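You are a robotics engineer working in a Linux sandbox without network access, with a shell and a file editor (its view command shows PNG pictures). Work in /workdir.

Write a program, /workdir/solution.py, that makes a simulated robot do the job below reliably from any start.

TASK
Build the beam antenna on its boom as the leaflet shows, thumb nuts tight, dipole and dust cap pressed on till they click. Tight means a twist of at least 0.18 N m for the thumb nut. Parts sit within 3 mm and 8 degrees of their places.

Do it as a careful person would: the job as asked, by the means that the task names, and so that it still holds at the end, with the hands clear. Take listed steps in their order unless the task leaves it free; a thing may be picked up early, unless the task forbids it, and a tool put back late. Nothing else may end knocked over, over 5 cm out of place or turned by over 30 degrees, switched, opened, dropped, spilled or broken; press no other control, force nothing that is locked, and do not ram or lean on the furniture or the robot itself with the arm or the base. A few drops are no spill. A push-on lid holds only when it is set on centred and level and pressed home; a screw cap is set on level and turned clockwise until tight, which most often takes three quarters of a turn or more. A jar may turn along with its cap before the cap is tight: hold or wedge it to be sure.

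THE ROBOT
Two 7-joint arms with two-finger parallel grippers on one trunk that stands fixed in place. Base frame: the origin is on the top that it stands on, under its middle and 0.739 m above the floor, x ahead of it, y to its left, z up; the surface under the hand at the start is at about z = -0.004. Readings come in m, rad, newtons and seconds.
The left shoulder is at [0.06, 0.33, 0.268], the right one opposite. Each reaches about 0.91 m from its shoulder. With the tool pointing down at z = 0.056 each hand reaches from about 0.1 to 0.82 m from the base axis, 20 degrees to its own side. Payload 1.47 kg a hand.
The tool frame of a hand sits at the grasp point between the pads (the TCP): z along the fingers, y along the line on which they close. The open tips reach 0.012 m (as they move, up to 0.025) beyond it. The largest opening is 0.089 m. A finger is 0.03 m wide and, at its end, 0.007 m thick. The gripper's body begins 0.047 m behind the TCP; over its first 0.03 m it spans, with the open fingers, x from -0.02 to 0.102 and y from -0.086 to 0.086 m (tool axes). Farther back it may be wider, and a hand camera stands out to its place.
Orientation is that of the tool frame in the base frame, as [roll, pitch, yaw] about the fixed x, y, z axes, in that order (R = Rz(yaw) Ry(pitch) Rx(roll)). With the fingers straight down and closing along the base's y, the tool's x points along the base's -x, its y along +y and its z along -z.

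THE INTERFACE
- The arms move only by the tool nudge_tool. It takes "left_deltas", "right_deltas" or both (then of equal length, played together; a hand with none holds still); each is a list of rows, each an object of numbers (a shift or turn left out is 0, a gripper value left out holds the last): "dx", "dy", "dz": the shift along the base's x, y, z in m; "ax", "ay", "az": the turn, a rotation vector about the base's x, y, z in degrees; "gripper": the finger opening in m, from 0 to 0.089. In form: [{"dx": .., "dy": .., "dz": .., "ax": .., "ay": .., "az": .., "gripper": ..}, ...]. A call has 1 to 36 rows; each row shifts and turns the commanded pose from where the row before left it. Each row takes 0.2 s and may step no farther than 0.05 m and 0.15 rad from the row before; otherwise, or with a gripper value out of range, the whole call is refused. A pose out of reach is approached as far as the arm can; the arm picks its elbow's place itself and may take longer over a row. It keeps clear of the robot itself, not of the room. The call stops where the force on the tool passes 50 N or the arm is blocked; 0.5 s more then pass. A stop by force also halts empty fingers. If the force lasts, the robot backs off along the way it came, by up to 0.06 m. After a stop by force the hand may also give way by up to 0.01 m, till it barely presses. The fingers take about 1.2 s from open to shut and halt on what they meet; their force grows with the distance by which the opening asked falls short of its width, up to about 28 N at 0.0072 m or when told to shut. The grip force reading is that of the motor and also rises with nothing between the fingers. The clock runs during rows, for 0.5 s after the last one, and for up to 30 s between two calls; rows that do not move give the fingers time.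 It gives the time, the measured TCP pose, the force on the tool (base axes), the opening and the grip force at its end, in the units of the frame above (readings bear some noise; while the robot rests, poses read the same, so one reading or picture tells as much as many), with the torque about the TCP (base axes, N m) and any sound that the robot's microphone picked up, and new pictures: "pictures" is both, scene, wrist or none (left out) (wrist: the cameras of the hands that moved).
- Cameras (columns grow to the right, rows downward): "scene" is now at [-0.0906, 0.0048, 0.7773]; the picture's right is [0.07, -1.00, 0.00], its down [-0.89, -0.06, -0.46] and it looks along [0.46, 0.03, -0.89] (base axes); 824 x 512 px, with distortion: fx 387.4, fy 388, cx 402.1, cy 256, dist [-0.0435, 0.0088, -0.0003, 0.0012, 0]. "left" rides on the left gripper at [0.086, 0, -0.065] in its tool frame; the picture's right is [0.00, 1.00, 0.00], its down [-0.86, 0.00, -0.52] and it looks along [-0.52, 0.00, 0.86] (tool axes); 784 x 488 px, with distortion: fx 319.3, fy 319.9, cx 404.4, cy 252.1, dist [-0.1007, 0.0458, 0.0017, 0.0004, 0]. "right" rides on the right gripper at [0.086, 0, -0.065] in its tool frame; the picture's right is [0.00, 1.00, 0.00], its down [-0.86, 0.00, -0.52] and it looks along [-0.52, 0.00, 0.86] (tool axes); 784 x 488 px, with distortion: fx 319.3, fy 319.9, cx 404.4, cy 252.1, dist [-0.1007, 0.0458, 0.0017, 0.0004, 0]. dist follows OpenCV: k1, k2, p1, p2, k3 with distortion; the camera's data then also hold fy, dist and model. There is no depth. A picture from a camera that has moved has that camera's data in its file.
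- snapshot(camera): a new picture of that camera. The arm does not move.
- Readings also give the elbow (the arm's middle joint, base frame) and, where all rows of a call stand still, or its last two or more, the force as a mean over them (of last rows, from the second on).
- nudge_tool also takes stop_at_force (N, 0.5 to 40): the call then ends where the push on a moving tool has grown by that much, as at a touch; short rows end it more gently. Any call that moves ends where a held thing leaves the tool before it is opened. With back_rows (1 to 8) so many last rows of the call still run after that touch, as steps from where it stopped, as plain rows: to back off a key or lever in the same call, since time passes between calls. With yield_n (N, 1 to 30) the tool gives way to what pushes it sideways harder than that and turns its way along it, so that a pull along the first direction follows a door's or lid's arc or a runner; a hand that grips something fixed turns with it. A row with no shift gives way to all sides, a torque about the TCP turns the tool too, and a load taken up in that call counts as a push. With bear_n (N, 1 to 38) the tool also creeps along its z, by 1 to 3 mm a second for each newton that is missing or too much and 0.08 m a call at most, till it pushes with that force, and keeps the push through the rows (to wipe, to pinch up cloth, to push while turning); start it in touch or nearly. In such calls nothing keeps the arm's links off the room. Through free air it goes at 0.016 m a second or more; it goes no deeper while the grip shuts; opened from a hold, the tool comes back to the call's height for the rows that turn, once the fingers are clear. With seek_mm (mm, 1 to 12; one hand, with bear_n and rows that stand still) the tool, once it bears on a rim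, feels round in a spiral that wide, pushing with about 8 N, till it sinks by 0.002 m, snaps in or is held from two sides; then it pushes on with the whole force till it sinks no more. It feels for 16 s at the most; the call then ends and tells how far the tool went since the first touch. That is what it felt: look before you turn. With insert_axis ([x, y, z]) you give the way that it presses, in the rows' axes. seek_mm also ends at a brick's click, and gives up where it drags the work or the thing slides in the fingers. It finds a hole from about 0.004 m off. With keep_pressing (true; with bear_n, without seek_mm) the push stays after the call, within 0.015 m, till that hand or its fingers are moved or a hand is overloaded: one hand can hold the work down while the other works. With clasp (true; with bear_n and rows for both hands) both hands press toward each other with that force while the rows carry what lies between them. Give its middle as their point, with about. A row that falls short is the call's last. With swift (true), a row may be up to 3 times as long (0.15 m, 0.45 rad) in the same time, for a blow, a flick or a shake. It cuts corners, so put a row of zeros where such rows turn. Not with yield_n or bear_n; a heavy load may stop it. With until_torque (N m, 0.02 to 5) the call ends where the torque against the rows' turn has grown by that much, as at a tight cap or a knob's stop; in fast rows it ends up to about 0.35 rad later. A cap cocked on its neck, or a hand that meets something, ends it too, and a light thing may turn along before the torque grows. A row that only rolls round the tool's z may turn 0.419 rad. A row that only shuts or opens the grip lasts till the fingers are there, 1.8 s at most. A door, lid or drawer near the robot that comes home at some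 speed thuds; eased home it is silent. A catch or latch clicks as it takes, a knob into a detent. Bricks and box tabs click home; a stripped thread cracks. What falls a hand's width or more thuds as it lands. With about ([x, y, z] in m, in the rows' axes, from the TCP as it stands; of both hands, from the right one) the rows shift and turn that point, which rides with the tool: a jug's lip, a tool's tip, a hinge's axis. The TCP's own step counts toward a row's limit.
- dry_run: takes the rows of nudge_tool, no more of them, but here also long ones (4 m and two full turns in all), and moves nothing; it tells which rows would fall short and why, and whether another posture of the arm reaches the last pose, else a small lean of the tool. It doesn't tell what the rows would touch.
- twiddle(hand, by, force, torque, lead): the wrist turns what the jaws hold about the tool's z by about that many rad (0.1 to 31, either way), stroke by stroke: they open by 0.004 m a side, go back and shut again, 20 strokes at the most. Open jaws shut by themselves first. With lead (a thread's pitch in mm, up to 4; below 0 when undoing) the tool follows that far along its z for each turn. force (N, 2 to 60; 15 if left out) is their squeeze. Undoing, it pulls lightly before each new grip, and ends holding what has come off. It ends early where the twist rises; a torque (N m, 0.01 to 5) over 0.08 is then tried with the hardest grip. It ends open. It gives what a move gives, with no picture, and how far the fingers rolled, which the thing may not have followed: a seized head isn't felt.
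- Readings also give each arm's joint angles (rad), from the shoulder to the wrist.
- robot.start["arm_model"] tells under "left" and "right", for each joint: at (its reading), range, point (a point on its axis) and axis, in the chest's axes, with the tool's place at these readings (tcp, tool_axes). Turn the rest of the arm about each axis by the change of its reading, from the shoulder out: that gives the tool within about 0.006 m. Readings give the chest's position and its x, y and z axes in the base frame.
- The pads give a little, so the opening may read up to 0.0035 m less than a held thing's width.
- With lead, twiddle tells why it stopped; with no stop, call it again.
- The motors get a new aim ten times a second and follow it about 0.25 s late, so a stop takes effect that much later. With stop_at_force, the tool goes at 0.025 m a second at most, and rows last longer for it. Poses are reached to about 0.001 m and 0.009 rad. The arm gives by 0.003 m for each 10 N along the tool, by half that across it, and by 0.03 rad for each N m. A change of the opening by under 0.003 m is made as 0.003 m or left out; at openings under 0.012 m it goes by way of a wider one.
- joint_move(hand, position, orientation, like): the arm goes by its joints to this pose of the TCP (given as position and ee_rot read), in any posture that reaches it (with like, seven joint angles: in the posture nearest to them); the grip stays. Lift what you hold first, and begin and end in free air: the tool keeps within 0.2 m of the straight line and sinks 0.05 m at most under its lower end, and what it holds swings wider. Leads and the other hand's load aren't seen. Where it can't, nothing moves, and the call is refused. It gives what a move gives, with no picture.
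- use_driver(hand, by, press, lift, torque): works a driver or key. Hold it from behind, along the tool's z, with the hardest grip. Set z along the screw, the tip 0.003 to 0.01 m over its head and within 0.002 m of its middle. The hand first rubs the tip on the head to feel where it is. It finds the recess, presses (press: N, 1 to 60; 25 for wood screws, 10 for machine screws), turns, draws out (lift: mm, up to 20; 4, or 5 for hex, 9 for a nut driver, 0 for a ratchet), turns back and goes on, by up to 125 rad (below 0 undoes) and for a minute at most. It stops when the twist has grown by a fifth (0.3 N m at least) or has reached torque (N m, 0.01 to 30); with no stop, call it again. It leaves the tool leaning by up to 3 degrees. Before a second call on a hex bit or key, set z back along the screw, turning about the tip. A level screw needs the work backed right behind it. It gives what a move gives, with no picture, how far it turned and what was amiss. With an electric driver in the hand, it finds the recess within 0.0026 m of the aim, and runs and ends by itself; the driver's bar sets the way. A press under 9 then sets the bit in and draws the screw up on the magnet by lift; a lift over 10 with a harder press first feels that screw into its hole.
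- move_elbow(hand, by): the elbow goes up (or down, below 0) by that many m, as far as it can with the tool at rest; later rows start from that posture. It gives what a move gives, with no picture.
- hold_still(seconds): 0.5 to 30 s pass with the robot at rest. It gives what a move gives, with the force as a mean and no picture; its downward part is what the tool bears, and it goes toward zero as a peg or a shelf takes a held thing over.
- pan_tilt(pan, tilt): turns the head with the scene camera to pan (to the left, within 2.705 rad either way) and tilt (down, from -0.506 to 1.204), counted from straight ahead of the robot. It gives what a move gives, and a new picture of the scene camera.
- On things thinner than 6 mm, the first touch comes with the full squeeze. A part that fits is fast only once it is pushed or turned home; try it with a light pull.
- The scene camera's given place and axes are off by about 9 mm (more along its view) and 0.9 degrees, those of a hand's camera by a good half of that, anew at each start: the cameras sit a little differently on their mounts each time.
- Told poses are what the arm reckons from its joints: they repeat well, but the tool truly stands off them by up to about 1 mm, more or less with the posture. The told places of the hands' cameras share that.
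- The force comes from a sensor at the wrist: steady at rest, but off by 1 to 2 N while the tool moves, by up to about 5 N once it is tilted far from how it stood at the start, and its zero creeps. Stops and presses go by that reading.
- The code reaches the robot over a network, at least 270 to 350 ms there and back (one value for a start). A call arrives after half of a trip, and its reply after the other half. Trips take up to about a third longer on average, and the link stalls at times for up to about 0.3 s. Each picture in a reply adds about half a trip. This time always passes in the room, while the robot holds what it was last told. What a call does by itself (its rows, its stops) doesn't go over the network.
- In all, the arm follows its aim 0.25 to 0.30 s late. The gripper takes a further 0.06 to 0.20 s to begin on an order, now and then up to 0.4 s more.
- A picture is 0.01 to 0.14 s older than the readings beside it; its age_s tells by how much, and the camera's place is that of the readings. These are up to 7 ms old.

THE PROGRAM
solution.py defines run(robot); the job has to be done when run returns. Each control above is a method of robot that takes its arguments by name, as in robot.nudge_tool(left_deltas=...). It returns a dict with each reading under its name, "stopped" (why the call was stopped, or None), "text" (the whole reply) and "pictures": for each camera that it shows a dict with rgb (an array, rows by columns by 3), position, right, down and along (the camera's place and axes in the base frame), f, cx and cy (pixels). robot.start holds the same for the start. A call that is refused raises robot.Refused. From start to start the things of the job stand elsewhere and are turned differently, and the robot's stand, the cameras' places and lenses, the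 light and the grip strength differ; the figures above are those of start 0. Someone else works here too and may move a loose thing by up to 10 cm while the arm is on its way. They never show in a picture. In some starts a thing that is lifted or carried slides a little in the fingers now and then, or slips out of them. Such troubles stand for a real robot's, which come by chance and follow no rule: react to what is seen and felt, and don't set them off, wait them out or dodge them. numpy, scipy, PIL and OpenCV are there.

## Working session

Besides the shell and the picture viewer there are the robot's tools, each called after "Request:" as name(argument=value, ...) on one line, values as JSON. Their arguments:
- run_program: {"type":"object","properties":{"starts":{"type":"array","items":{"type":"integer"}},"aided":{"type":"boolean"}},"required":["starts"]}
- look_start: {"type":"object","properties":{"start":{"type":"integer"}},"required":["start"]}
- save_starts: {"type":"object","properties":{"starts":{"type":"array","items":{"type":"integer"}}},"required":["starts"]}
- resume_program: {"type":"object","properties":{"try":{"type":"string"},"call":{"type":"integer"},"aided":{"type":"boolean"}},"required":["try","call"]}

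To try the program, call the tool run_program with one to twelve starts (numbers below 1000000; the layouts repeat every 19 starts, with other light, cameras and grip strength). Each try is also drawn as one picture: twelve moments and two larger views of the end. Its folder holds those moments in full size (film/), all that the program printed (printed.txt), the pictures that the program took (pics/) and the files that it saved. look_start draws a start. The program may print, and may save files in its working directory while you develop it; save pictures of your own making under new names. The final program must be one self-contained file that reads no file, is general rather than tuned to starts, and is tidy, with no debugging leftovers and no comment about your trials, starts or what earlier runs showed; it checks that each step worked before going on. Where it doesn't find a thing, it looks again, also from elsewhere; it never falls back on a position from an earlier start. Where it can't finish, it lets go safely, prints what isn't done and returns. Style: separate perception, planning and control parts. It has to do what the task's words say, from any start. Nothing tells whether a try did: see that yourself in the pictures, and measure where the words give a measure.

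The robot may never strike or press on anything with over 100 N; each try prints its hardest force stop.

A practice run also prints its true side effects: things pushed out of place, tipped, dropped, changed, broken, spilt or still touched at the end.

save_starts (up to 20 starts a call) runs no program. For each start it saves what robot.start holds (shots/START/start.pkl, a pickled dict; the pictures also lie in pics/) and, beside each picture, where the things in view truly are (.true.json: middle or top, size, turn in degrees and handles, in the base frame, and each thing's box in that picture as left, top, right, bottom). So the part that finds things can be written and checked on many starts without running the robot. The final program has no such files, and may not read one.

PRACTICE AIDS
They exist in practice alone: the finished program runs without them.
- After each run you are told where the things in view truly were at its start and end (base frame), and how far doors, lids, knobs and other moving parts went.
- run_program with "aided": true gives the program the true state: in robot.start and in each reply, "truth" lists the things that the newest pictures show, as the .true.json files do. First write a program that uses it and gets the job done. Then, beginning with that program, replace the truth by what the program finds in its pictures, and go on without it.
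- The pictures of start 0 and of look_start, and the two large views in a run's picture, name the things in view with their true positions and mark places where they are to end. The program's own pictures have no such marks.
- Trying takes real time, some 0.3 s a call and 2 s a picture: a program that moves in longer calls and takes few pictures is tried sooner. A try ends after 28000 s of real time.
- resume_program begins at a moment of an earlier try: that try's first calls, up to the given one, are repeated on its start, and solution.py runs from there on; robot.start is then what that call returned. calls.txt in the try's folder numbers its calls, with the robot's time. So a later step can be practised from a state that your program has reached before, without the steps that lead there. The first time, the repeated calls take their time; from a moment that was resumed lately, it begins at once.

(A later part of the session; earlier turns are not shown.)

```bash
cd /workdir && cat src/d_find.py src/d_scene.py src/e_arm.py
```

```text
def brush(size):
    return cv2.getStructuringElement(cv2.MORPH_ELLIPSE, (size, size))


def ring(radius):
    return cv2.circle(np.zeros((2 * radius + 1,) * 2, np.uint8), (radius, radius), radius, 1)


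class TopView:
    """A view redrawn from straight above, with only what lies in the open."""

    CELL = 1.5 * MM

    def __init__(self, view, bench):
        self.view, self.level = view, bench.level
        self.frame = bench.frame @ pose([bench.X_RANGE[0], bench.Y_RANGE[0], 12 * MM])
        x, y = np.meshgrid(*[np.arange(0, high - low, self.CELL) for low, high in (bench.X_RANGE, bench.Y_RANGE)])
        points = apply(self.frame, np.stack([x, y, 0 * x], -1))
        pixels = view.project(points)
        steep = unit(view.eye - points)[..., 2] > 0.42
        furniture, dark, foot = [view.sample(pixels, mask) > 0 for mask in bench.masks(view)]
        self.open = view.shows(pixels) & steep & ~furniture
        self.bare, self.foot = self.open & ~dark, self.open & foot
        colours = view.sample(pixels)
        self.relative = colours / self._usual(colours[self.bare])
        grey = self.relative.mean(-1)
        ground = cv2.medianBlur(np.where(self.bare, np.clip(100 * grey, 60, 255), 100).astype(np.uint8), 55) / 100
        self.shade = grey / np.where(self.foot, self._usual(grey[self.foot]), ground)
        self.coloured = self.relative.max(-1) > 1.45 * self.relative.min(-1) + 0.08

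    @staticmethod
    def _usual(values):
        return np.maximum(np.median(values, 0), 0.01) if len(values) else 1.0

    def mask(self, colour):
        """Which cells have a part's colour, taken against the bench's own."""
        r, g, b = np.moveaxis(self.relative, -1, 0)
        if colour == "black":
            return (self.shade < 0.72) & ~self.coloured & (self.bare | self.foot)
        if colour == "white":
            return (self.shade > 1.25) & ~self.coloured & (g > 1.05)
        if colour == "brass":
            around = cv2.erode(self.shade, ring(5))
            glinting = (around > 1.15) & (around > self.shade + 0.3) & (cv2.erode(g, ring(5)) > 1.1)
            return (((g > 1.3 * b) & (r > 0.95 * g) & (r < 1.5 * g) & (r > 0.8) & (b > 0.22 * r))
                    | (cv2.dilate(glinting.astype(np.uint8), brush(15)) > 0))
        if colour == "orange":
            return (r > 1.6 * g) & (g > 1.2 * b) & (r > 0.6)
        if colour == "red":
            return (r > 2.6 * g) & (g < 1.5 * b + 0.08) & (r > 0.5)
        if colour == "gold":
            return (g > 2.2 * b) & (r > g) & (r < 1.8 * g) & (r > 0.8)
        if colour == "green":
            return (g > 1.6 * r) & (g > 1.3 * b) & (g > 0.4)
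        return (b > 1.8 * r) & (b > 1.3 * g) & (b > 0.5)

    def sees(self, point):
        """Whether a part at this place would show."""
        cell = apply(inverse(self.frame), self.view.on_level(self.view.project(point), self.frame[2, 3]))
        cells = cell[:2] / self.CELL + np.array([[(0, 0), (9, 0), (-9, 0), (0, 9), (0, -9)]])
        return self.view.sample(cells, self.bare.astype(np.uint8)).all()

    def spots(self, kind):
        """Patches that may be such a part: a level pose with y along the patch, and how well it suits, up to 1."""
        mask = (self.mask(kind.colour) & self.open).astype(np.uint8)
        slim = kind in ELEMENTS or kind is NUTS
        if kind is DIPOLES:
            plug = cv2.dilate((self.mask("brass") & self.open).astype(np.uint8), brush(9))
            mask |= plug & cv2.morphologyEx(mask, cv2.MORPH_CLOSE, brush(21))
        else:
            mask = cv2.morphologyEx(mask, cv2.MORPH_CLOSE, brush(13 if kind is CAPS else 7))
        solid = cv2.morphologyEx(mask, cv2.MORPH_OPEN, brush(3 if slim else 9))
        size = np.sort(np.ptp(kind.shape.pieces[0], axis=0))
        usual = 1.25 * size[1] * size[2] / self.CELL ** 2
        count, _, stats, middles = cv2.connectedComponentsWithStats(solid)
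        found = []
        for share, middle in zip(stats[1:, cv2.CC_STAT_AREA] / usual, middles[1:]):
            if not 0.2 < share < 3:
                continue
            angle, suits = self._longest_line(mask, middle) if kind.long else (0, self._plain_around(middle))
            suits = suits ** 3 * min(1.0, 1.5 * share, 1.7 / share) ** 2
            if middle[0] > mask.shape[1] - 0.07 / self.CELL:
                suits *= 0.2
            if suits > 0.03:
                place = self.frame @ pose([*middle * self.CELL, 0], turn((angle - np.pi / 2) * Z))
                place[:3, 3] = self.view.on_level(self.view.project(place[:3, 3]), self.level + (24 if kind.long else 10) * MM)
                found.append((place, suits))
        return found

    def _plain_around(self, middle):
        cells = middle + rod(np.zeros(3), Z, 0.025 / self.CELL)[None, :24, :2]
        return 1 - 0.6 * min(1.0, 2 * self.view.sample(cells, (self.coloured & self.open).astype(np.float32)).mean())

    def _longest_line(self, mask, middle):
        angles = np.arange(0, np.pi, 2 * DEG)
        steps = np.arange(-0.07, 0.07, self.CELL) / self.CELL
        lines = middle + steps[:, None] * np.c_[np.cos(angles), np.sin(angles)][:, None]
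        filled = self.view.sample(lines, cv2.dilate(mask, brush(13)).astype(np.float32)).mean(1)
        smooth = sum((9 - abs(k)) * np.roll(filled, k) for k in range(-8, 9))
        return angles[smooth.argmax()], filled.max()


def meeting_point(views, points, near):
    """Where the lines of sight to the points come closest to each other."""
    normal, push = 0.003 * np.eye(3), 0.003 * near
    for view, point in zip(views, points):
        sight = unit(point - view.eye)
        across = np.eye(3) - np.outer(sight, sight)
        normal, push = normal + across, push + across @ point
    return np.linalg.solve(normal, push)


def identify(views, kind, spot, bench):
    """The pose of the part near a spot, whichever way it lies, and how well the views bear it out."""
    def evidence(place):
        adrift = abs(bench.height_over(apply(place, kind.shape.corners)).min())
        edges = (edge_votes(views, kind.shape, place) - np.interp(adrift / MM, (1.5, 3.5), (0.4, 0.5))).sum()
        return edges + sum(plug_votes(view, place) for view in views if kind is DIPOLES)

    place = max((fit_resting(views, kind, spot, rest) for rest in kind.rests), key=evidence)
    if kind in ELEMENTS and place[2, 2] < 0:
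        place = place @ pose(axes=turn(np.pi * Y))
    return place, support(views, kind.shape, place)


def plug_votes(view, place):
    """How clearly brass shows where a dipole in this pose has its plug; below zero where it should but does not."""
    points = np.mgrid[-5:6:2.5, -9:10:3, -18:-11:3].reshape(3, -1).T * MM
    in_sight = DIPOLE.crossings(apply(inverse(place), view.eye), points).argmin(1) == DIPOLE.materials.index("brass")
    pixels = view.project(apply(place, points))
    white = view.sample(view.project(apply(place, [[15 * MM * Y, -15 * MM * Y]])))[0].max(0)
    _, green, blue = ((view.sample(pixels[None])[0] + 5) / (white + 5)).T
    votes = np.clip((green / blue - 1.08) / 0.12, 0, 1) * (green > 0.45) - 0.15
    return np.clip(votes[in_sight & view.shows(pixels)].sum(), -10, 20)


def fit_resting(views, kind, spot, rest):
    """The best pose of a part near a spot, if it lies in about this way."""
    upright = abs(rest[2, 2]) > 0.999
    if kind.long or (upright and not kind.spins):
        angles = [0]
    else:
        angles = range(0, 180 if upright else 360, 30 if kind.spins else 45)
    slides = range(-36, 37, 9) if kind in ELEMENTS else (0,)
    tried = []
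    for angle, slide, rise in itertools.product(angles, slides, (0, 4, -4) if len(angles) * len(slides) < 7 else (0,)):
        guess = spot @ pose(np.array([0, slide, rise]) * MM, turn(angle * DEG * Z) @ rest)
        tried.append(fit_pose(views, kind.shape, guess, leeway(6, (1, 1, 15), guess[:3, :3].T), (12, 9, 6, 4)))
    tried.sort(key=lambda place: -support(views, kind.shape, place))
    place, _ = best_fit(views, kind.shape, tried[:3], leeway(4, 8), (7, 5, 4, 3, 3, 2, 2))
    jogs = [shifted(place, 2.5 * MM * d) for d in (0 * Z, Z, -Z, X, -X, Y, -Y)]
    place, _ = best_fit(views, kind.shape, jogs, leeway(3, 5), (4, 3, 3, 2, 2))
    return refine(views, kind.shape, place)


def refine(views, shape, place):
    """A last fit of a lying part, which is taken to lie flat unless the views clearly say otherwise."""
    free, merit = best_fit(views, shape, [place], leeway(2, 4), (4, 3, 2, 2))
    flat = levelled(free)
    slight = (length(step_between(free, flat)[3:]) < 10 * DEG
              or length(apply(free, shape.corners) - apply(flat, shape.corners)).max() < 3 * MM)
    flat, flat_merit = best_fit(views, shape, [flat], leeway(2, (0.02, 0.02, 4), flat[:3, :3].T), (3, 2, 2))
    return flat if flat_merit > merit - (0.15 if slight else 0) else free


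def best_fit(views, shape, guesses, stiffness, reaches):
    """Of the fits from several guesses the one that the views bear out best, and how well."""
    places = [fit_pose(views, shape, guess, stiffness, reaches) for guess in guesses]
    merits = [support(views, shape, place) for place in places]
    return places[np.argmax(merits)], max(merits)


def find_in_hand(view, shape, tool, held):
    """A part's pose between the jaws, and how well the view bears it out.

    One view hardly tells depth, so the part is taken to have slid straight down, if at all, unless that fits badly.
    """
    before = tool @ held
    place, merit = best_fit([view], shape, [before], leeway(0.1, 0.1), (3, 2, 2))
    sunk = [shifted(before, -depth * MM * Z) for depth in range(-2, 7, 2)]
    anywhere = [tool @ shifted(held, np.array([x, 0, z]) * MM) for x in range(-8, 9, 4) for z in (-3, 0, 3)]
    for guesses, stiffness, gain in ((sunk, leeway((0.1, 0.1, 3), 0.2, before[:3, :3].T), 0.05),
                                     (anywhere, leeway((3, 0.1, 3), (0.1, 5, 0.1), held[:3, :3].T), 0.2)):
        slid, slid_merit = best_fit([view], shape, guesses, stiffness, (6, 5, 4, 3, 2, 2))
        if slid_merit > max(merit + gain, 0.28):
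            place, merit = slid, slid_merit
        if merit > 0.6:
            break
    return inverse(tool) @ place, merit


def find_boom(view):
    """The boom ahead of the robot, from the head camera; None if it does not show."""
    ahead = pose([0.35, 0, -4 * MM], turn(-np.pi / 2 * Z))
    boom, merit = scan(view, BOOM, ahead, (0.15, 0.3), 8 * MM, 27 * DEG, 3 * DEG)
    return fit_pose([view], BOOM, boom, leeway((10, 10, 1), (0.1, 0.1, 3)), (5, 3, 2, 2)) if merit > 0.45 else None


def level_on_boom(view, boom):
    """Corrects the head camera's pose so that it sees the boom where it is known to be."""
    seen, _ = scan(view, BOOM, boom, (0.048, 0.048), 4 * MM, 3 * DEG, 1.5 * DEG)
    seen = fit_pose([view], BOOM, seen, leeway(10, (0.3, 0.3, 2)), (4, 3, 2, 2))
    view.pose = boom @ inverse(seen) @ view.pose


def find_flat(view, shape, around, spans):
    """A large thing that stands level on the bench near a pose."""
    place, _ = scan(view, shape, around, spans, 6 * MM, 15 * DEG, 2.5 * DEG)
    return fit_pose([view], shape, place, leeway((6, 6, 0.1), (0.01, 0.01, 3)), (4, 3, 2))


def follow_boom(views, boom, span):
    """The boom after it may have been shifted by up to the span."""
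    guesses = [boom]
    for view in views if span else ():
        rough, _ = scan(view, BOOM, boom, (span, span), 6 * MM, 20 * DEG, 2 * DEG)
        guesses.append(scan(view, BOOM, rough, (8 * MM, 8 * MM), 2 * MM, 2 * DEG, DEG)[0])
    return best_fit(views, BOOM, guesses, leeway((3, 3, 0.05), (0.01, 0.01, 1)), (10, 7, 4, 3, 2, 2))


def find_rack(views, around):
    """The wooden rack for the long parts, near a pose, and how well the views bear it out."""
    guesses = [scan(view, RACK, around, (0.18, 0.1), 5 * MM, 33 * DEG, 3 * DEG)[0] for view in views]
    return best_fit(views, RACK, guesses, leeway((6, 6, 0.1), (0.01, 0.01, 3)), (8, 6, 4, 3, 2))


# ======================================================================
# Planning
# ======================================================================

def chain(a, b, radius, count):
    """Balls (x, y, z, radius in mm) in a row from a to b."""
    return [[*p, radius] for p in np.linspace(a, b, count)]


# Balls that fill each link of the right arm with all joints at zero, from its shoulder.
LINK_BALLS = (
    chain((0, 0, -245), (0, 0, 0), 48, 10),
    chain((0, 30, 0), (0, 90, 0), 52, 3),
    chain((0, 90, 45), (0, 75, 125), 42, 3) + chain((0, 35, 130), (0, 0, 150), 48, 2),
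    chain((0, 0, 195), (52, 0, 293), 47, 4),
    chain((52, -45, 293), (52, -85, 293), 46, 2) + chain((35, -80, 335), (-25, -55, 410), 38, 3)
    + chain((-25, -10, 420), (-25, 0, 460), 42, 2),
    chain((-25, 0, 490), (-25, 0, 545), 40, 3) + chain((-25, 40, 570), (-25, 65, 635), 36, 3),
    chain((-25, 5, 635), (-101, 0, 625), 44, 3) + chain((-101, 0, 660), (-101, 0, 720), 41, 3),
)


def hand_balls(opening):
    """Balls that fill the gripper, in the tool's axes; the fingers' come last."""
    half, tip = opening / MM / 2, tip_reach(opening) / MM
    balls = chain((0, -14, -122), (0, 14, -122), 38, 2) + chain((0, -24, -95), (0, 24, -95), 30, 3)
    balls += chain((0, -30, -68), (0, 30, -68), 22, 3) + chain((-48, 0, -112), (-48, 0, -92), 20, 2)
    balls += chain((15, -37, -59), (15, 37, -59), 11, 6) + chain((-14, -37, -59), (-14, 37, -59), 11, 6)
    balls += [[91, 0, -76, 20], [66, 0, -98, 11], [48, 0, -110, 12], [0, -43, -164, 12]]
    knuckle = bearing(np.arccos((half - 9) / 55) - 26 * DEG)
    for side in (1, -1):
        balls += [[0, side * (half + 26), tip - 62, 11], [0, side * (half + 11), tip - 53, 16]]
        balls += [[0, side * (35 + out * knuckle[0]), out * knuckle[1] - 91, 9] for out in (34, 49)]
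    for side in (1, -1):
        balls += chain((0, side * (half + 7), tip - 14), (0, side * (half + 7), tip - 36), 7, 3)
        for back in (3.5, 15, 30):
            balls += chain((-12, side * (half + 3.5), tip - back), (12, side * (half + 3.5), tip - back), 3.5, 3)
        balls += [[x, side * (half + y), tip - 1, 1] for x in (-14, 14) for y in (1, 6.5)]
    return np.array(balls) * MM


FINGER_BALLS = 32


class Arm:
    """Kinematics of one arm, for many postures at once."""

    def __init__(self, model, chest):
        self.axes = unit(model["axis"])
        self.points = np.array(model["point"]) + chest
        self.tool = pose(np.array(model["tcp"]) + chest, turn(turn_vector(np.array(model["tool_axes"]).T)))
        self.low, self.high = np.array(model["range"]).T
        links = self.links(-np.array(model["at"]))[0]
        self.points = np.array([apply(link, p) for link, p in zip(links, self.points)])
        self.axes = np.array([link[:3, :3] @ a for link, a in zip(links, self.axes)])
        self.tool = links[7] @ self.tool
        self.shoulder = self.points[0]

    def links(self, postures):
        """How the base and the seven links have moved from the zero posture."""
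        postures = np.atleast_2d(postures)
        moves = np.tile(np.eye(4), (len(postures), 8, 1, 1))
        turns = turn((postures[..., None] * self.axes).reshape(-1, 3)).reshape(-1, 7, 3, 3)
        moves[:, 1:, :3, :3] = turns
        moves[:, 1:, :3, 3] = self.points - np.einsum("njab,jb->nja", turns, self.points)
        for i in range(2, 8):
            moves[:, i] = moves[:, i - 1] @ moves[:, i]
        return moves

    def tools(self, postures):
        return self.links(postures)[:, 7] @ self.tool

    def balls(self, postures, on_tool):
        """Middles, radii and link numbers of the arm's balls and of those that ride on the tool."""
        links = self.links(postures)
        frames = [links[:, i] @ pose(self.shoulder) for i in range(7)] + [links[:, 7] @ self.tool]
        mirror = np.array([1, -np.sign(self.shoulder[1]), 1, 1])
        groups = [mirror * group * MM for group in LINK_BALLS] + [on_tool]
        middles = [g[:, :3] @ f[:, :3, :3].transpose(0, 2, 1) + f[:, None, :3, 3] for f, g in zip(frames, groups)]
        return (np.concatenate(middles, 1), np.concatenate(groups)[:, 3],
                np.repeat(np.arange(8), [len(g) for g in groups]))

    def solve(self, goals, seeds, rounds=20):
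        """Postures near the seeds, with joint 3 kept, for the tool poses; and which of them get there."""
        postures, free = np.array(seeds, float, ndmin=2), [0, 1, 3, 4, 5, 6]
        goals = np.broadcast_to(goals, (len(postures), 4, 4))
        for _ in range(rounds):
            links = self.links(postures)
            tools = links[:, 7] @ self.tool
            twist = turn_vector(goals[:, :3, :3] @ tools[:, :3, :3].transpose(0, 2, 1))
            error = np.c_[goals[:, :3, 3] - tools[:, :3, 3], 0.3 * twist]
            axes = np.einsum("njab,jb->nja", links[:, :7, :3, :3], self.axes)
            points = np.einsum("njab,jb->nja", links[:, :7, :3, :3], self.points) + links[:, :7, :3, 3]
            slopes = np.concatenate([np.cross(axes, tools[:, None, :3, 3] - points), 0.3 * axes], 2)[:, free]
            step = np.linalg.solve(slopes @ slopes.transpose(0, 2, 1) + 2e-5 * np.eye(6), slopes @ error[..., None])[..., 0]
            postures[:, free] += step / np.maximum(1, np.abs(step).max(1, keepdims=True) / 0.6)
        middle = (self.low + self.high) / 2
        postures = middle + wrap(postures - middle)
        return postures, (length(error) < 0.3 * MM) & (self.room(postures) > 0.02)

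    def room(self, postures):
        """How far the joints are from their ends."""
        return np.minimum(postures - self.low, self.high - postures).min(-1)

    def reach(self, goals, swivels):
        """Elbow-up postures for the tool poses, with joint 3 at the swivels."""
        wrists = goals[:, :3, 3] - 0.2 * goals[:, :3, 2] - self.shoulder
        seeds = np.tile([0, 0, 0, 2.3, 0, 0.85, 0], (len(goals), 1))
        seeds[:, 0] = heading(wrists.T) * self.axes[0, 2] - swivels
        seeds[:, 2] = swivels
        seen = np.einsum("nab,na->nb", self.tools(seeds)[:, :3, :3], goals[:, :3, 0])
        seeds[:, 6] = heading(seen.T) * (self.axes[6] @ self.tool[:3, 2])
        return self.solve(goals, seeds)
```

```bash
cd /workdir && sed -n 1,330p src/f_plan.py
```

```text
def box(frame, x, y, z):
    """An obstacle with the given ranges (mm) in a frame."""
    ranges = np.array([x, y, z]) * MM
    return frame @ pose(ranges.mean(1)), np.abs(np.diff(ranges)[:, 0]) / 2


def box_corners(obstacle):
    frame, half = obstacle
    return apply(frame, block(*np.outer(half, (-1, 1))))


class Sighting:
    """A place where a loose part seems to lie; each view that agrees adds to its votes."""

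    def __init__(self, kind, place, votes):
        self.kind, self.place, self.votes = kind, place, votes

    def is_at(self, kind, place):
        return self.kind is kind and length(self.place[:2, 3] - place[:2, 3]) < (0.06 if kind.long else 0.022)


class Bench:
    """What is known to stand on the bench. Its frame is where the boom first stood, square to the wall."""

    X_RANGE, Y_RANGE = (-0.53, 0.66), (-0.42, 0.35)

    def __init__(self, boom, shoulders):
        self.frame = self.boom = boom
        self.shoulders = shoulders
        self.leaflet = self.board = self.rack = None
        self.built = []
        self.loose = []
        self.failed_grips = []
        self.clutter = False

    @property
    def level(self):
        return self.boom[2, 3]

    def foot_box(self):
        return box(self.boom, (-113, 107), (-60, 60), (0, 15))

    def boom_boxes(self):
        boxes = [box(self.boom, (-194, 194), (-10.5, 10.5), (49, BOOM_TOP)),
                 box(self.boom, (-23, 17), (-20, 20), (15, 50)),
                 box(self.boom, (SOCKET_PLACE - 15, SOCKET_PLACE + 15), (-20, 20), (BOOM_TOP, SOCKET_TOP))]
        boxes += [box(self.boom, (x - 3, x + 3), (-3, 3), (BOOM_TOP, STUD_TOP)) for x in STUD_PLACES]
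        return boxes + [box(self.boom @ seat.place, *ranges) for seat in self.built for ranges in seat.kind.bounds]

    @staticmethod
    def mast_boxes():
        return [box(np.eye(4), (-55, 55), (-55, 55), (-10, 25)), box(np.eye(4), (-60, 75), (-28, 28), (25, 135)),
                box(pose(0.12 * Z, turn(-9.5 * DEG * Y)), (-30, 25), (-25, 25), (0, 400))]

    def leaflet_boxes(self, depth=3):
        """The leaflet's stand, with its slanting panel taken to be this thick."""
        panel = self.leaflet @ pose(-96 * MM * Y, turn(62.1 * DEG * X))
        return [box(panel, (-211, 211), (0, 299), (-depth, 2)), box(self.leaflet, (-211, 211), (-96, 97), (0, 2)),
                box(self.leaflet, (-110, 110), (0, 97), (0, 170))]

    def plate_boxes(self):
        """The dark patches under the arms."""
        return [box(pose([*s[:2], self.level]), (-94, 84), (-68, 68), (0, 8)) for s in self.shoulders]

    def furniture(self):
        """The wall, the neighbouring jobs, the head, and the larger things of this job."""
        boxes = [box(self.frame, (-2000, 2000), (358, 900), (0, 2000)),
                 box(self.frame, (660, 1500), (-350, 360), (0, 200)),
                 box(self.frame, (820, 1500), (150, 360), (0, 280)),
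                 box(self.frame, (-1500, -518), (-110, 140), (0, 40)),
                 box(self.frame, (-555, -515), (65, 115), (0, 92)),
                 box(self.frame, (-1500, -760), (-200, 140), (0, 100)),
                 box(self.frame, (-1500, -700), (140, 360), (0, 280)),
                 box(np.eye(4), (-170, -20), (-60, 60), (450, 860)),
                 box(self.board, (-95, 95), (-100, 100), (0, 8)), self.foot_box()]
        boxes += [box(self.rack, *ranges) for ranges in RACK_BLOCKS if self.rack is not None]
        return boxes + self.boom_boxes() + self.mast_boxes() + self.leaflet_boxes(130)

    def obstacles(self):
        parts = [box(s.place, *ranges) for s in self.loose if s.votes > 1.2 for ranges in s.kind.bounds]
        return self.furniture() + parts

    def height_over(self, points):
        """How far points are from what a part could lie on."""
        return np.minimum(points[..., 2] - self.level, box_distance(self.furniture(), points))

    def distance(self, points):
        """How far points are from the bench top, from all on it, and from the zones that the robot keeps free around its feet."""
        zone = np.interp(points[..., 2] / MM, (0, 25, 40, 100, 135, 200), (65, 69, 79, 76, 55, -200)) * MM
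        return np.min([points[..., 2] - self.level, box_distance(self.obstacles(), points)]
                      + [length((points - shoulder)[..., :2]) - zone for shoulder in self.shoulders], 0)

    def masks(self, view):
        """Pixels that show tall furniture; those that show dark plates; and those on top of the boom's foot."""
        groups = (self.boom_boxes() + self.mast_boxes() + self.leaflet_boxes(), self.plate_boxes() + [self.foot_box()],
                  [box(self.boom, (-107, 101), (-54, 54), (14, 15))])
        return [view.silhouette([fine_edges(box_corners(b)) for b in boxes], np.eye(4), 2) for boxes in groups]

    def note(self, top):
        """Takes in what a top view shows, and doubts what it should show but does not."""
        self.clutter = np.where(top.open, top.coloured, self.clutter)
        confirmed = []
        wanted = dict.fromkeys(seat.kind for seat in SEATS if seat not in self.built)
        for kind in wanted:
            for place, suits in top.spots(kind):
                if length((place[:3, 3] - self.shoulders)[:, :2]).min() < 68 * MM:
                    continue
                sighting = next((s for s in self.loose if s.is_at(kind, place)), None)
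                if sighting is None:
                    sighting = Sighting(kind, place, 0)
                    self.loose.append(sighting)
                if 3 * suits > 0.8 * sighting.votes:
                    sighting.place = place
                sighting.votes = max(sighting.votes, min(sighting.votes + suits, 3 * suits))
                confirmed.append(sighting)
        for sighting in self.loose:
            if sighting not in confirmed and top.sees(sighting.place[:3, 3]):
                sighting.votes -= 1
        self.loose = [s for s in self.loose if s.votes > 0 and s.kind in wanted]

    def forget(self, kind, place):
        """Drops the sightings that a part with this pose accounts for."""
        def within(sighting):
            return kind.shape.distance(apply(inverse(place), sighting.place[None, :3, 3]))[0] < 6 * MM
        self.loose = [s for s in self.loose if not s.is_at(kind, place) and not within(s)]

    def distrust(self, tool):
        """An extra cost for a tool pose that is like one at which a grip has failed."""
        cost = 0
        for failed in self.failed_grips:
            change = inverse(failed) @ tool
            turns = np.arccos(np.clip([abs(change[1, 1]), change[2, 2]], -1, 1))
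            cost += 5 * np.exp(-length(np.r_[change[:3, 3] / (7 * MM), turns / (25 * DEG)]) ** 2)
        return cost

    def doubt_around(self, place):
        for sighting in self.loose:
            if length(sighting.place[:3, 3] - place[:3, 3]) < 0.1:
                sighting.votes = min(sighting.votes, 0.1)

    def expect(self, kind, place):
        self.forget(kind, place)
        self.loose.append(Sighting(kind, place, 3.5))

    def free_room(self, points):
        """How much bare bench, with no part of the antenna to come over it, lies around the spots under the points."""
        boxes = self.obstacles() + [box(self.boom, (-200, 200), (-90, 90), (-100, 100))]
        clutter = np.pad(cv2.erode(self.clutter.astype(np.uint8), brush(5))[1:-1, 1:-1], 1, constant_values=1)
        cells = (apply(inverse(self.frame), points)[..., :2] - [self.X_RANGE[0], self.Y_RANGE[0]]) / TopView.CELL
        columns, rows = np.clip(cells, 0, np.array(clutter.shape[::-1]) - 1).astype(int).T
        rooms = [cv2.distanceTransform(1 - clutter, cv2.DIST_L2, 3)[rows, columns].T * TopView.CELL,
                 box_distance(boxes, points * [1, 1, 0] + self.level * Z), points[..., 0] - 0.06]
        return np.min(rooms + [length((points - shoulder)[..., :2]) - 0.14 for shoulder in self.shoulders], 0)

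    def free_spots(self, room, near):
        """A few spots on the bench that are near a point and have about this much room."""
        x, y = np.meshgrid(np.arange(*self.X_RANGE, 0.04), np.arange(*self.Y_RANGE, 0.04))
        spots = apply(self.frame, np.c_[x.ravel(), y.ravel(), 0 * x.ravel()])
        return spots[np.argsort(length(spots - near) + 12 * np.maximum(room - self.free_room(spots), 0))[:14:2]]


def box_distance(boxes, points):
    nearest = np.inf
    for frame, half in boxes:
        over = np.abs((points - frame[:3, 3]) @ frame[:3, :3]) - half
        outside = np.maximum(over, 0)
        depth = np.minimum(np.maximum(np.maximum(over[..., 0], over[..., 1]), over[..., 2]), 0)
        nearest = np.minimum(nearest, np.sqrt(np.einsum("...i,...i", outside, outside)) + depth)
    return nearest


def fine_edges(corners):
    """Points on all lines between the corners, so that a large box can be drawn through a bending lens."""
    shares = np.linspace(0, 0.5, 4)[:, None, None, None]
    return (corners * shares + corners[:, None] * (1 - shares)).reshape(-1, 3)


def tool_axes(approach, closing):
    return np.stack([np.cross(closing, approach), closing, approach], 1)


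def downward(azimuth, lean=0.0):
    """Tool axes with the fingers down and the camera toward the azimuth; a lean lifts the camera."""
    return tool_axes(-Z, bearing(azimuth - np.pi / 2)) @ turn(lean * Y)


class Planner:
    """Chooses postures and ways for one arm that keep clear of the bench and of the robot.

    The more setbacks a step has had, the more its choices stray from the cheapest one.
    """

    def __init__(self, arm, bench, posture, opening, load, other_balls, setbacks):
        self.arm, self.bench, self.posture, self.other_balls = arm, bench, posture, other_balls
        self.load, self.on_tool = load, np.r_[hand_balls(opening), load]
        self.delicate = FINGER_BALLS + len(load)
        self.setbacks = setbacks

    def hand_gaps(self, tools):
        """Room around the gripper's body, and around its fingers and load, at the tool poses."""
        middles = self.on_tool[:, :3] @ tools[:, :3, :3].transpose(0, 2, 1) + tools[:, None, :3, 3]
        gaps = self.bench.distance(middles) - self.on_tool[:, 3]
        return gaps[:, :-self.delicate].min(1), gaps[:, -self.delicate:].min(1)

    def gaps(self, postures):
        """Room between the arm and the bench's things, and between the arm and the robot."""
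        middles, radii, links = self.arm.balls(postures, self.on_tool)
        moving = links > 2
        to_bench = (self.bench.distance(middles[:, moving]) - radii[moving] - 8 * MM * (links[moving] < 7)).min(1)
        others, other_radii = self.other_balls
        far, near = links > 4, links < 3
        return to_bench, np.minimum(
            ball_gap(middles[:, moving], radii[moving], others[None], other_radii),
            ball_gap(middles[:, far], radii[far], middles[:, near], radii[near]))

    def ranked(self, tools, costs, room=3 * MM):
        """(cost, number, posture) for those tool poses that the arm can take, the cheapest first."""
        tools = np.array(tools)
        costs = costs + 0.3 * min(self.setbacks, 4) * np.random.default_rng(self.setbacks).random(len(tools))
        body, fingers = self.hand_gaps(tools)
        left, found = np.flatnonzero((body > max(room, 2 * MM)) & (fingers > room)), []
        for swivels in ((0,), (0.5, -0.5, 1.0, -1.0)):
            if len(left) == 0:
                break
            numbers, swivel = np.repeat(left, len(swivels)), np.tile(swivels, len(left))
            postures, good = self.arm.reach(tools[numbers], swivel)
            if not good.any():
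                continue
            numbers, postures = numbers[good], postures[good]
            to_bench, to_robot = self.gaps(postures)
            strain = (8 * np.maximum(0.25 - self.arm.room(postures), 0) + 100 * np.maximum(0.03 - to_robot, 0)
                      + 2 * np.maximum(0.8 - postures[:, 3], 0) + 6 * np.maximum(postures[:, 3] - 2.95, 0)
                      + 2 * np.maximum(0.4 - np.abs(postures[:, 5]), 0))
            total = (costs[numbers] + strain + 60 * np.maximum(room + 0.015 - body[numbers], 0)
                     + 0.5 * np.abs(postures[:, 2]) + 0.1 * np.abs(postures - self.posture).max(1))
            clear = (to_bench > room) & (to_robot > 4 * MM)
            found += zip(total[clear], numbers[clear], postures[clear])
            left = np.setdiff1d(left, numbers[clear & (strain < 0.3)])
            left = left[costs[left] < min((f[0] for f in found), default=np.inf)]
        return sorted(found, key=lambda f: f[0])

    def looks(self, target, size, camera, distances, apart=()):
        """Ranked postures from which the hand's camera has a free sight of a target, away from earlier eyes."""
        tools, costs = [], []
        for azimuth, lean, distance in itertools.product(range(0, 360, 30), (-25, -10, 5, 20, 35), distances):
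            axes = downward(azimuth * DEG, lean * DEG)
            tools.append(pose(target - axes @ apply(camera, distance * Z), axes))
            costs.append(((lean - 10) / 28) ** 2 + 8 * (distance - distances[0]))
        tools, costs = np.array(tools), np.array(costs)
        eyes = (tools @ camera)[:, :3, 3]
        shares = np.linspace(0.2, 0.9, 12)
        lines = target + (eyes - target)[:, None] * shares[:, None]
        free = box_distance(self.bench.furniture(), lines)
        for shoulder in self.bench.shoulders:
            free = np.minimum(free, length((lines - shoulder)[..., :2]) - 0.05)
        costs += 300 * np.maximum(size * (1 - shares) - free, 0).max(1)
        for eye in apart:
            costs += 6 * np.maximum(0.5 - angle_between(eyes - target, eye - target), 0)
        order = np.argsort(costs)
        return [posture for _, _, posture in self.ranked(tools[order], costs[order], 12 * MM)]

    def looks_from(self, target, camera, azimuth, lean, distance):
        """Ranked postures from which the hand's camera sees a target from about this side."""
        changes = np.array(list(itertools.product((0, 0.25, -0.25, 0.5, -0.5), (0, 0.17, 0.35), (0, 0.04))))
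        axes = [downward(azimuth + a, lean + b) for a, b, _ in changes]
        tools = [pose(target - a @ apply(camera, (distance + c) * Z), a) for a, c in zip(axes, changes[:, 2])]
        return [posture for _, _, posture in self.ranked(tools, np.abs(changes) @ [0.6, 0.6, 3], 0.025)]

    def overviews(self, target, camera):
        """Ranked postures from which the hand's camera looks down on a wide stretch around a target."""
        tools, costs = [], []
        for azimuth, lean, distance in itertools.product(range(0, 360, 30), (25, 10, -5), (0.36, 0.3, 0.44)):
            axes = downward(azimuth * DEG, lean * DEG)
            tools.append(pose(target - axes @ apply(camera, distance * unit([0, -0.12, 1])), axes))
            costs.append((25 - lean) / 30 + 5 * abs(distance - 0.36))
        return [posture for _, _, posture in self.ranked(tools, costs, 0.03)]

    def backed_off(self, posture, by, room):
        """The posture after a straight shift of the tool; None if that way is not clear."""
        tool = self.arm.tools(posture)[0]
        goals = np.array([shifted(tool, share * by) for share in np.linspace(0, 1, max(8, int(length(by) / 0.007)))])
        postures, good = self.arm.solve(goals, [posture] * len(goals))
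        to_bench, to_robot = self.gaps(postures)
        smooth = np.abs(np.diff(postures, axis=0)).max() < 0.15
        return postures[-1] if good.all() and smooth and to_bench.min() > 0.7 * room and to_robot.min() > 3 * MM else None

    def retreat(self):
        """A short shift, upward if that may be, which gives the hand more room; none where it has enough."""
        tool = self.arm.tools(self.posture)[0]
        ways = [Z, -tool[:3, 2]] + [bearing(a * DEG) + rise * Z for rise in (1, 0.1) for a in range(0, 360, 45)]
        for way in 0.04 * unit(ways):
            body, fingers = self.hand_gaps(np.array([shifted(tool, share * way) for share in np.linspace(0, 1, 9)]))
            gaps = np.minimum(body, fingers)
            if gaps[0] < 0.015 and gaps[-1] > gaps[0] + 2 * MM and body.min() > min(body[0] - MM, 2 * MM):
                return way
        return np.zeros(3)

    def sidestep(self, by):
        """The least level shift after which the tool can be drawn back by so much without its load catching the boom."""
        load = apply(self.arm.tools(self.posture)[0], self.load[:, :3])
        swept = load + np.linspace(0.3, 1.2, 12)[:, None, None] * by
        for reach, angle in itertools.product((0, 0.012, 0.025, 0.045, 0.07), range(0, 360, 30)):
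            aside = reach * bearing(angle * DEG)
            if box_distance(self.bench.boom_boxes(), swept + aside).min() > 5 * MM:
                if reach == 0 or self.backed_off(self.posture, aside, MM) is not None:
                    return aside
        return np.zeros(3)

    def _straight(self, a, b, ends, room):
        """Whether all joints may turn evenly from one posture to the other; near the way's ends less room will do."""
        postures = np.linspace(a, b, int(np.abs((b - a) * [3, 3, 2, 2, 1, 1, 0.6]).max() / 0.06) + 3)
        for gaps, wanted in zip(self.gaps(np.r_[ends, postures]), (room, 0.6 * room)):
            eased = gaps[:2, None] - 1.5 * MM + 1.6 * room * np.abs(postures - ends[:, None]).max(2)
            if (gaps[2:] < np.minimum(wanted, eased.min(0))).any():
                return False
        return True

    def _legs(self, a, b):
        """Stops on the way from one posture to the other, between which the tool goes fairly straight."""
        places = self.arm.tools(np.linspace(a, b, 15))[:, :3, 3]
        chord = np.linspace(places[0], places[-1], len(places))
        if length(places - chord).max() < 0.17 and places[:, 2].min() > chord[:, 2].min() - 0.035:
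            return [b]
        return self._legs(a, (a + b) / 2) + self._legs((a + b) / 2, b)

    def _stops(self, ends):
        """The ends of a way, and postures above and beside them through which it may lead."""
        stops = list(ends)
```

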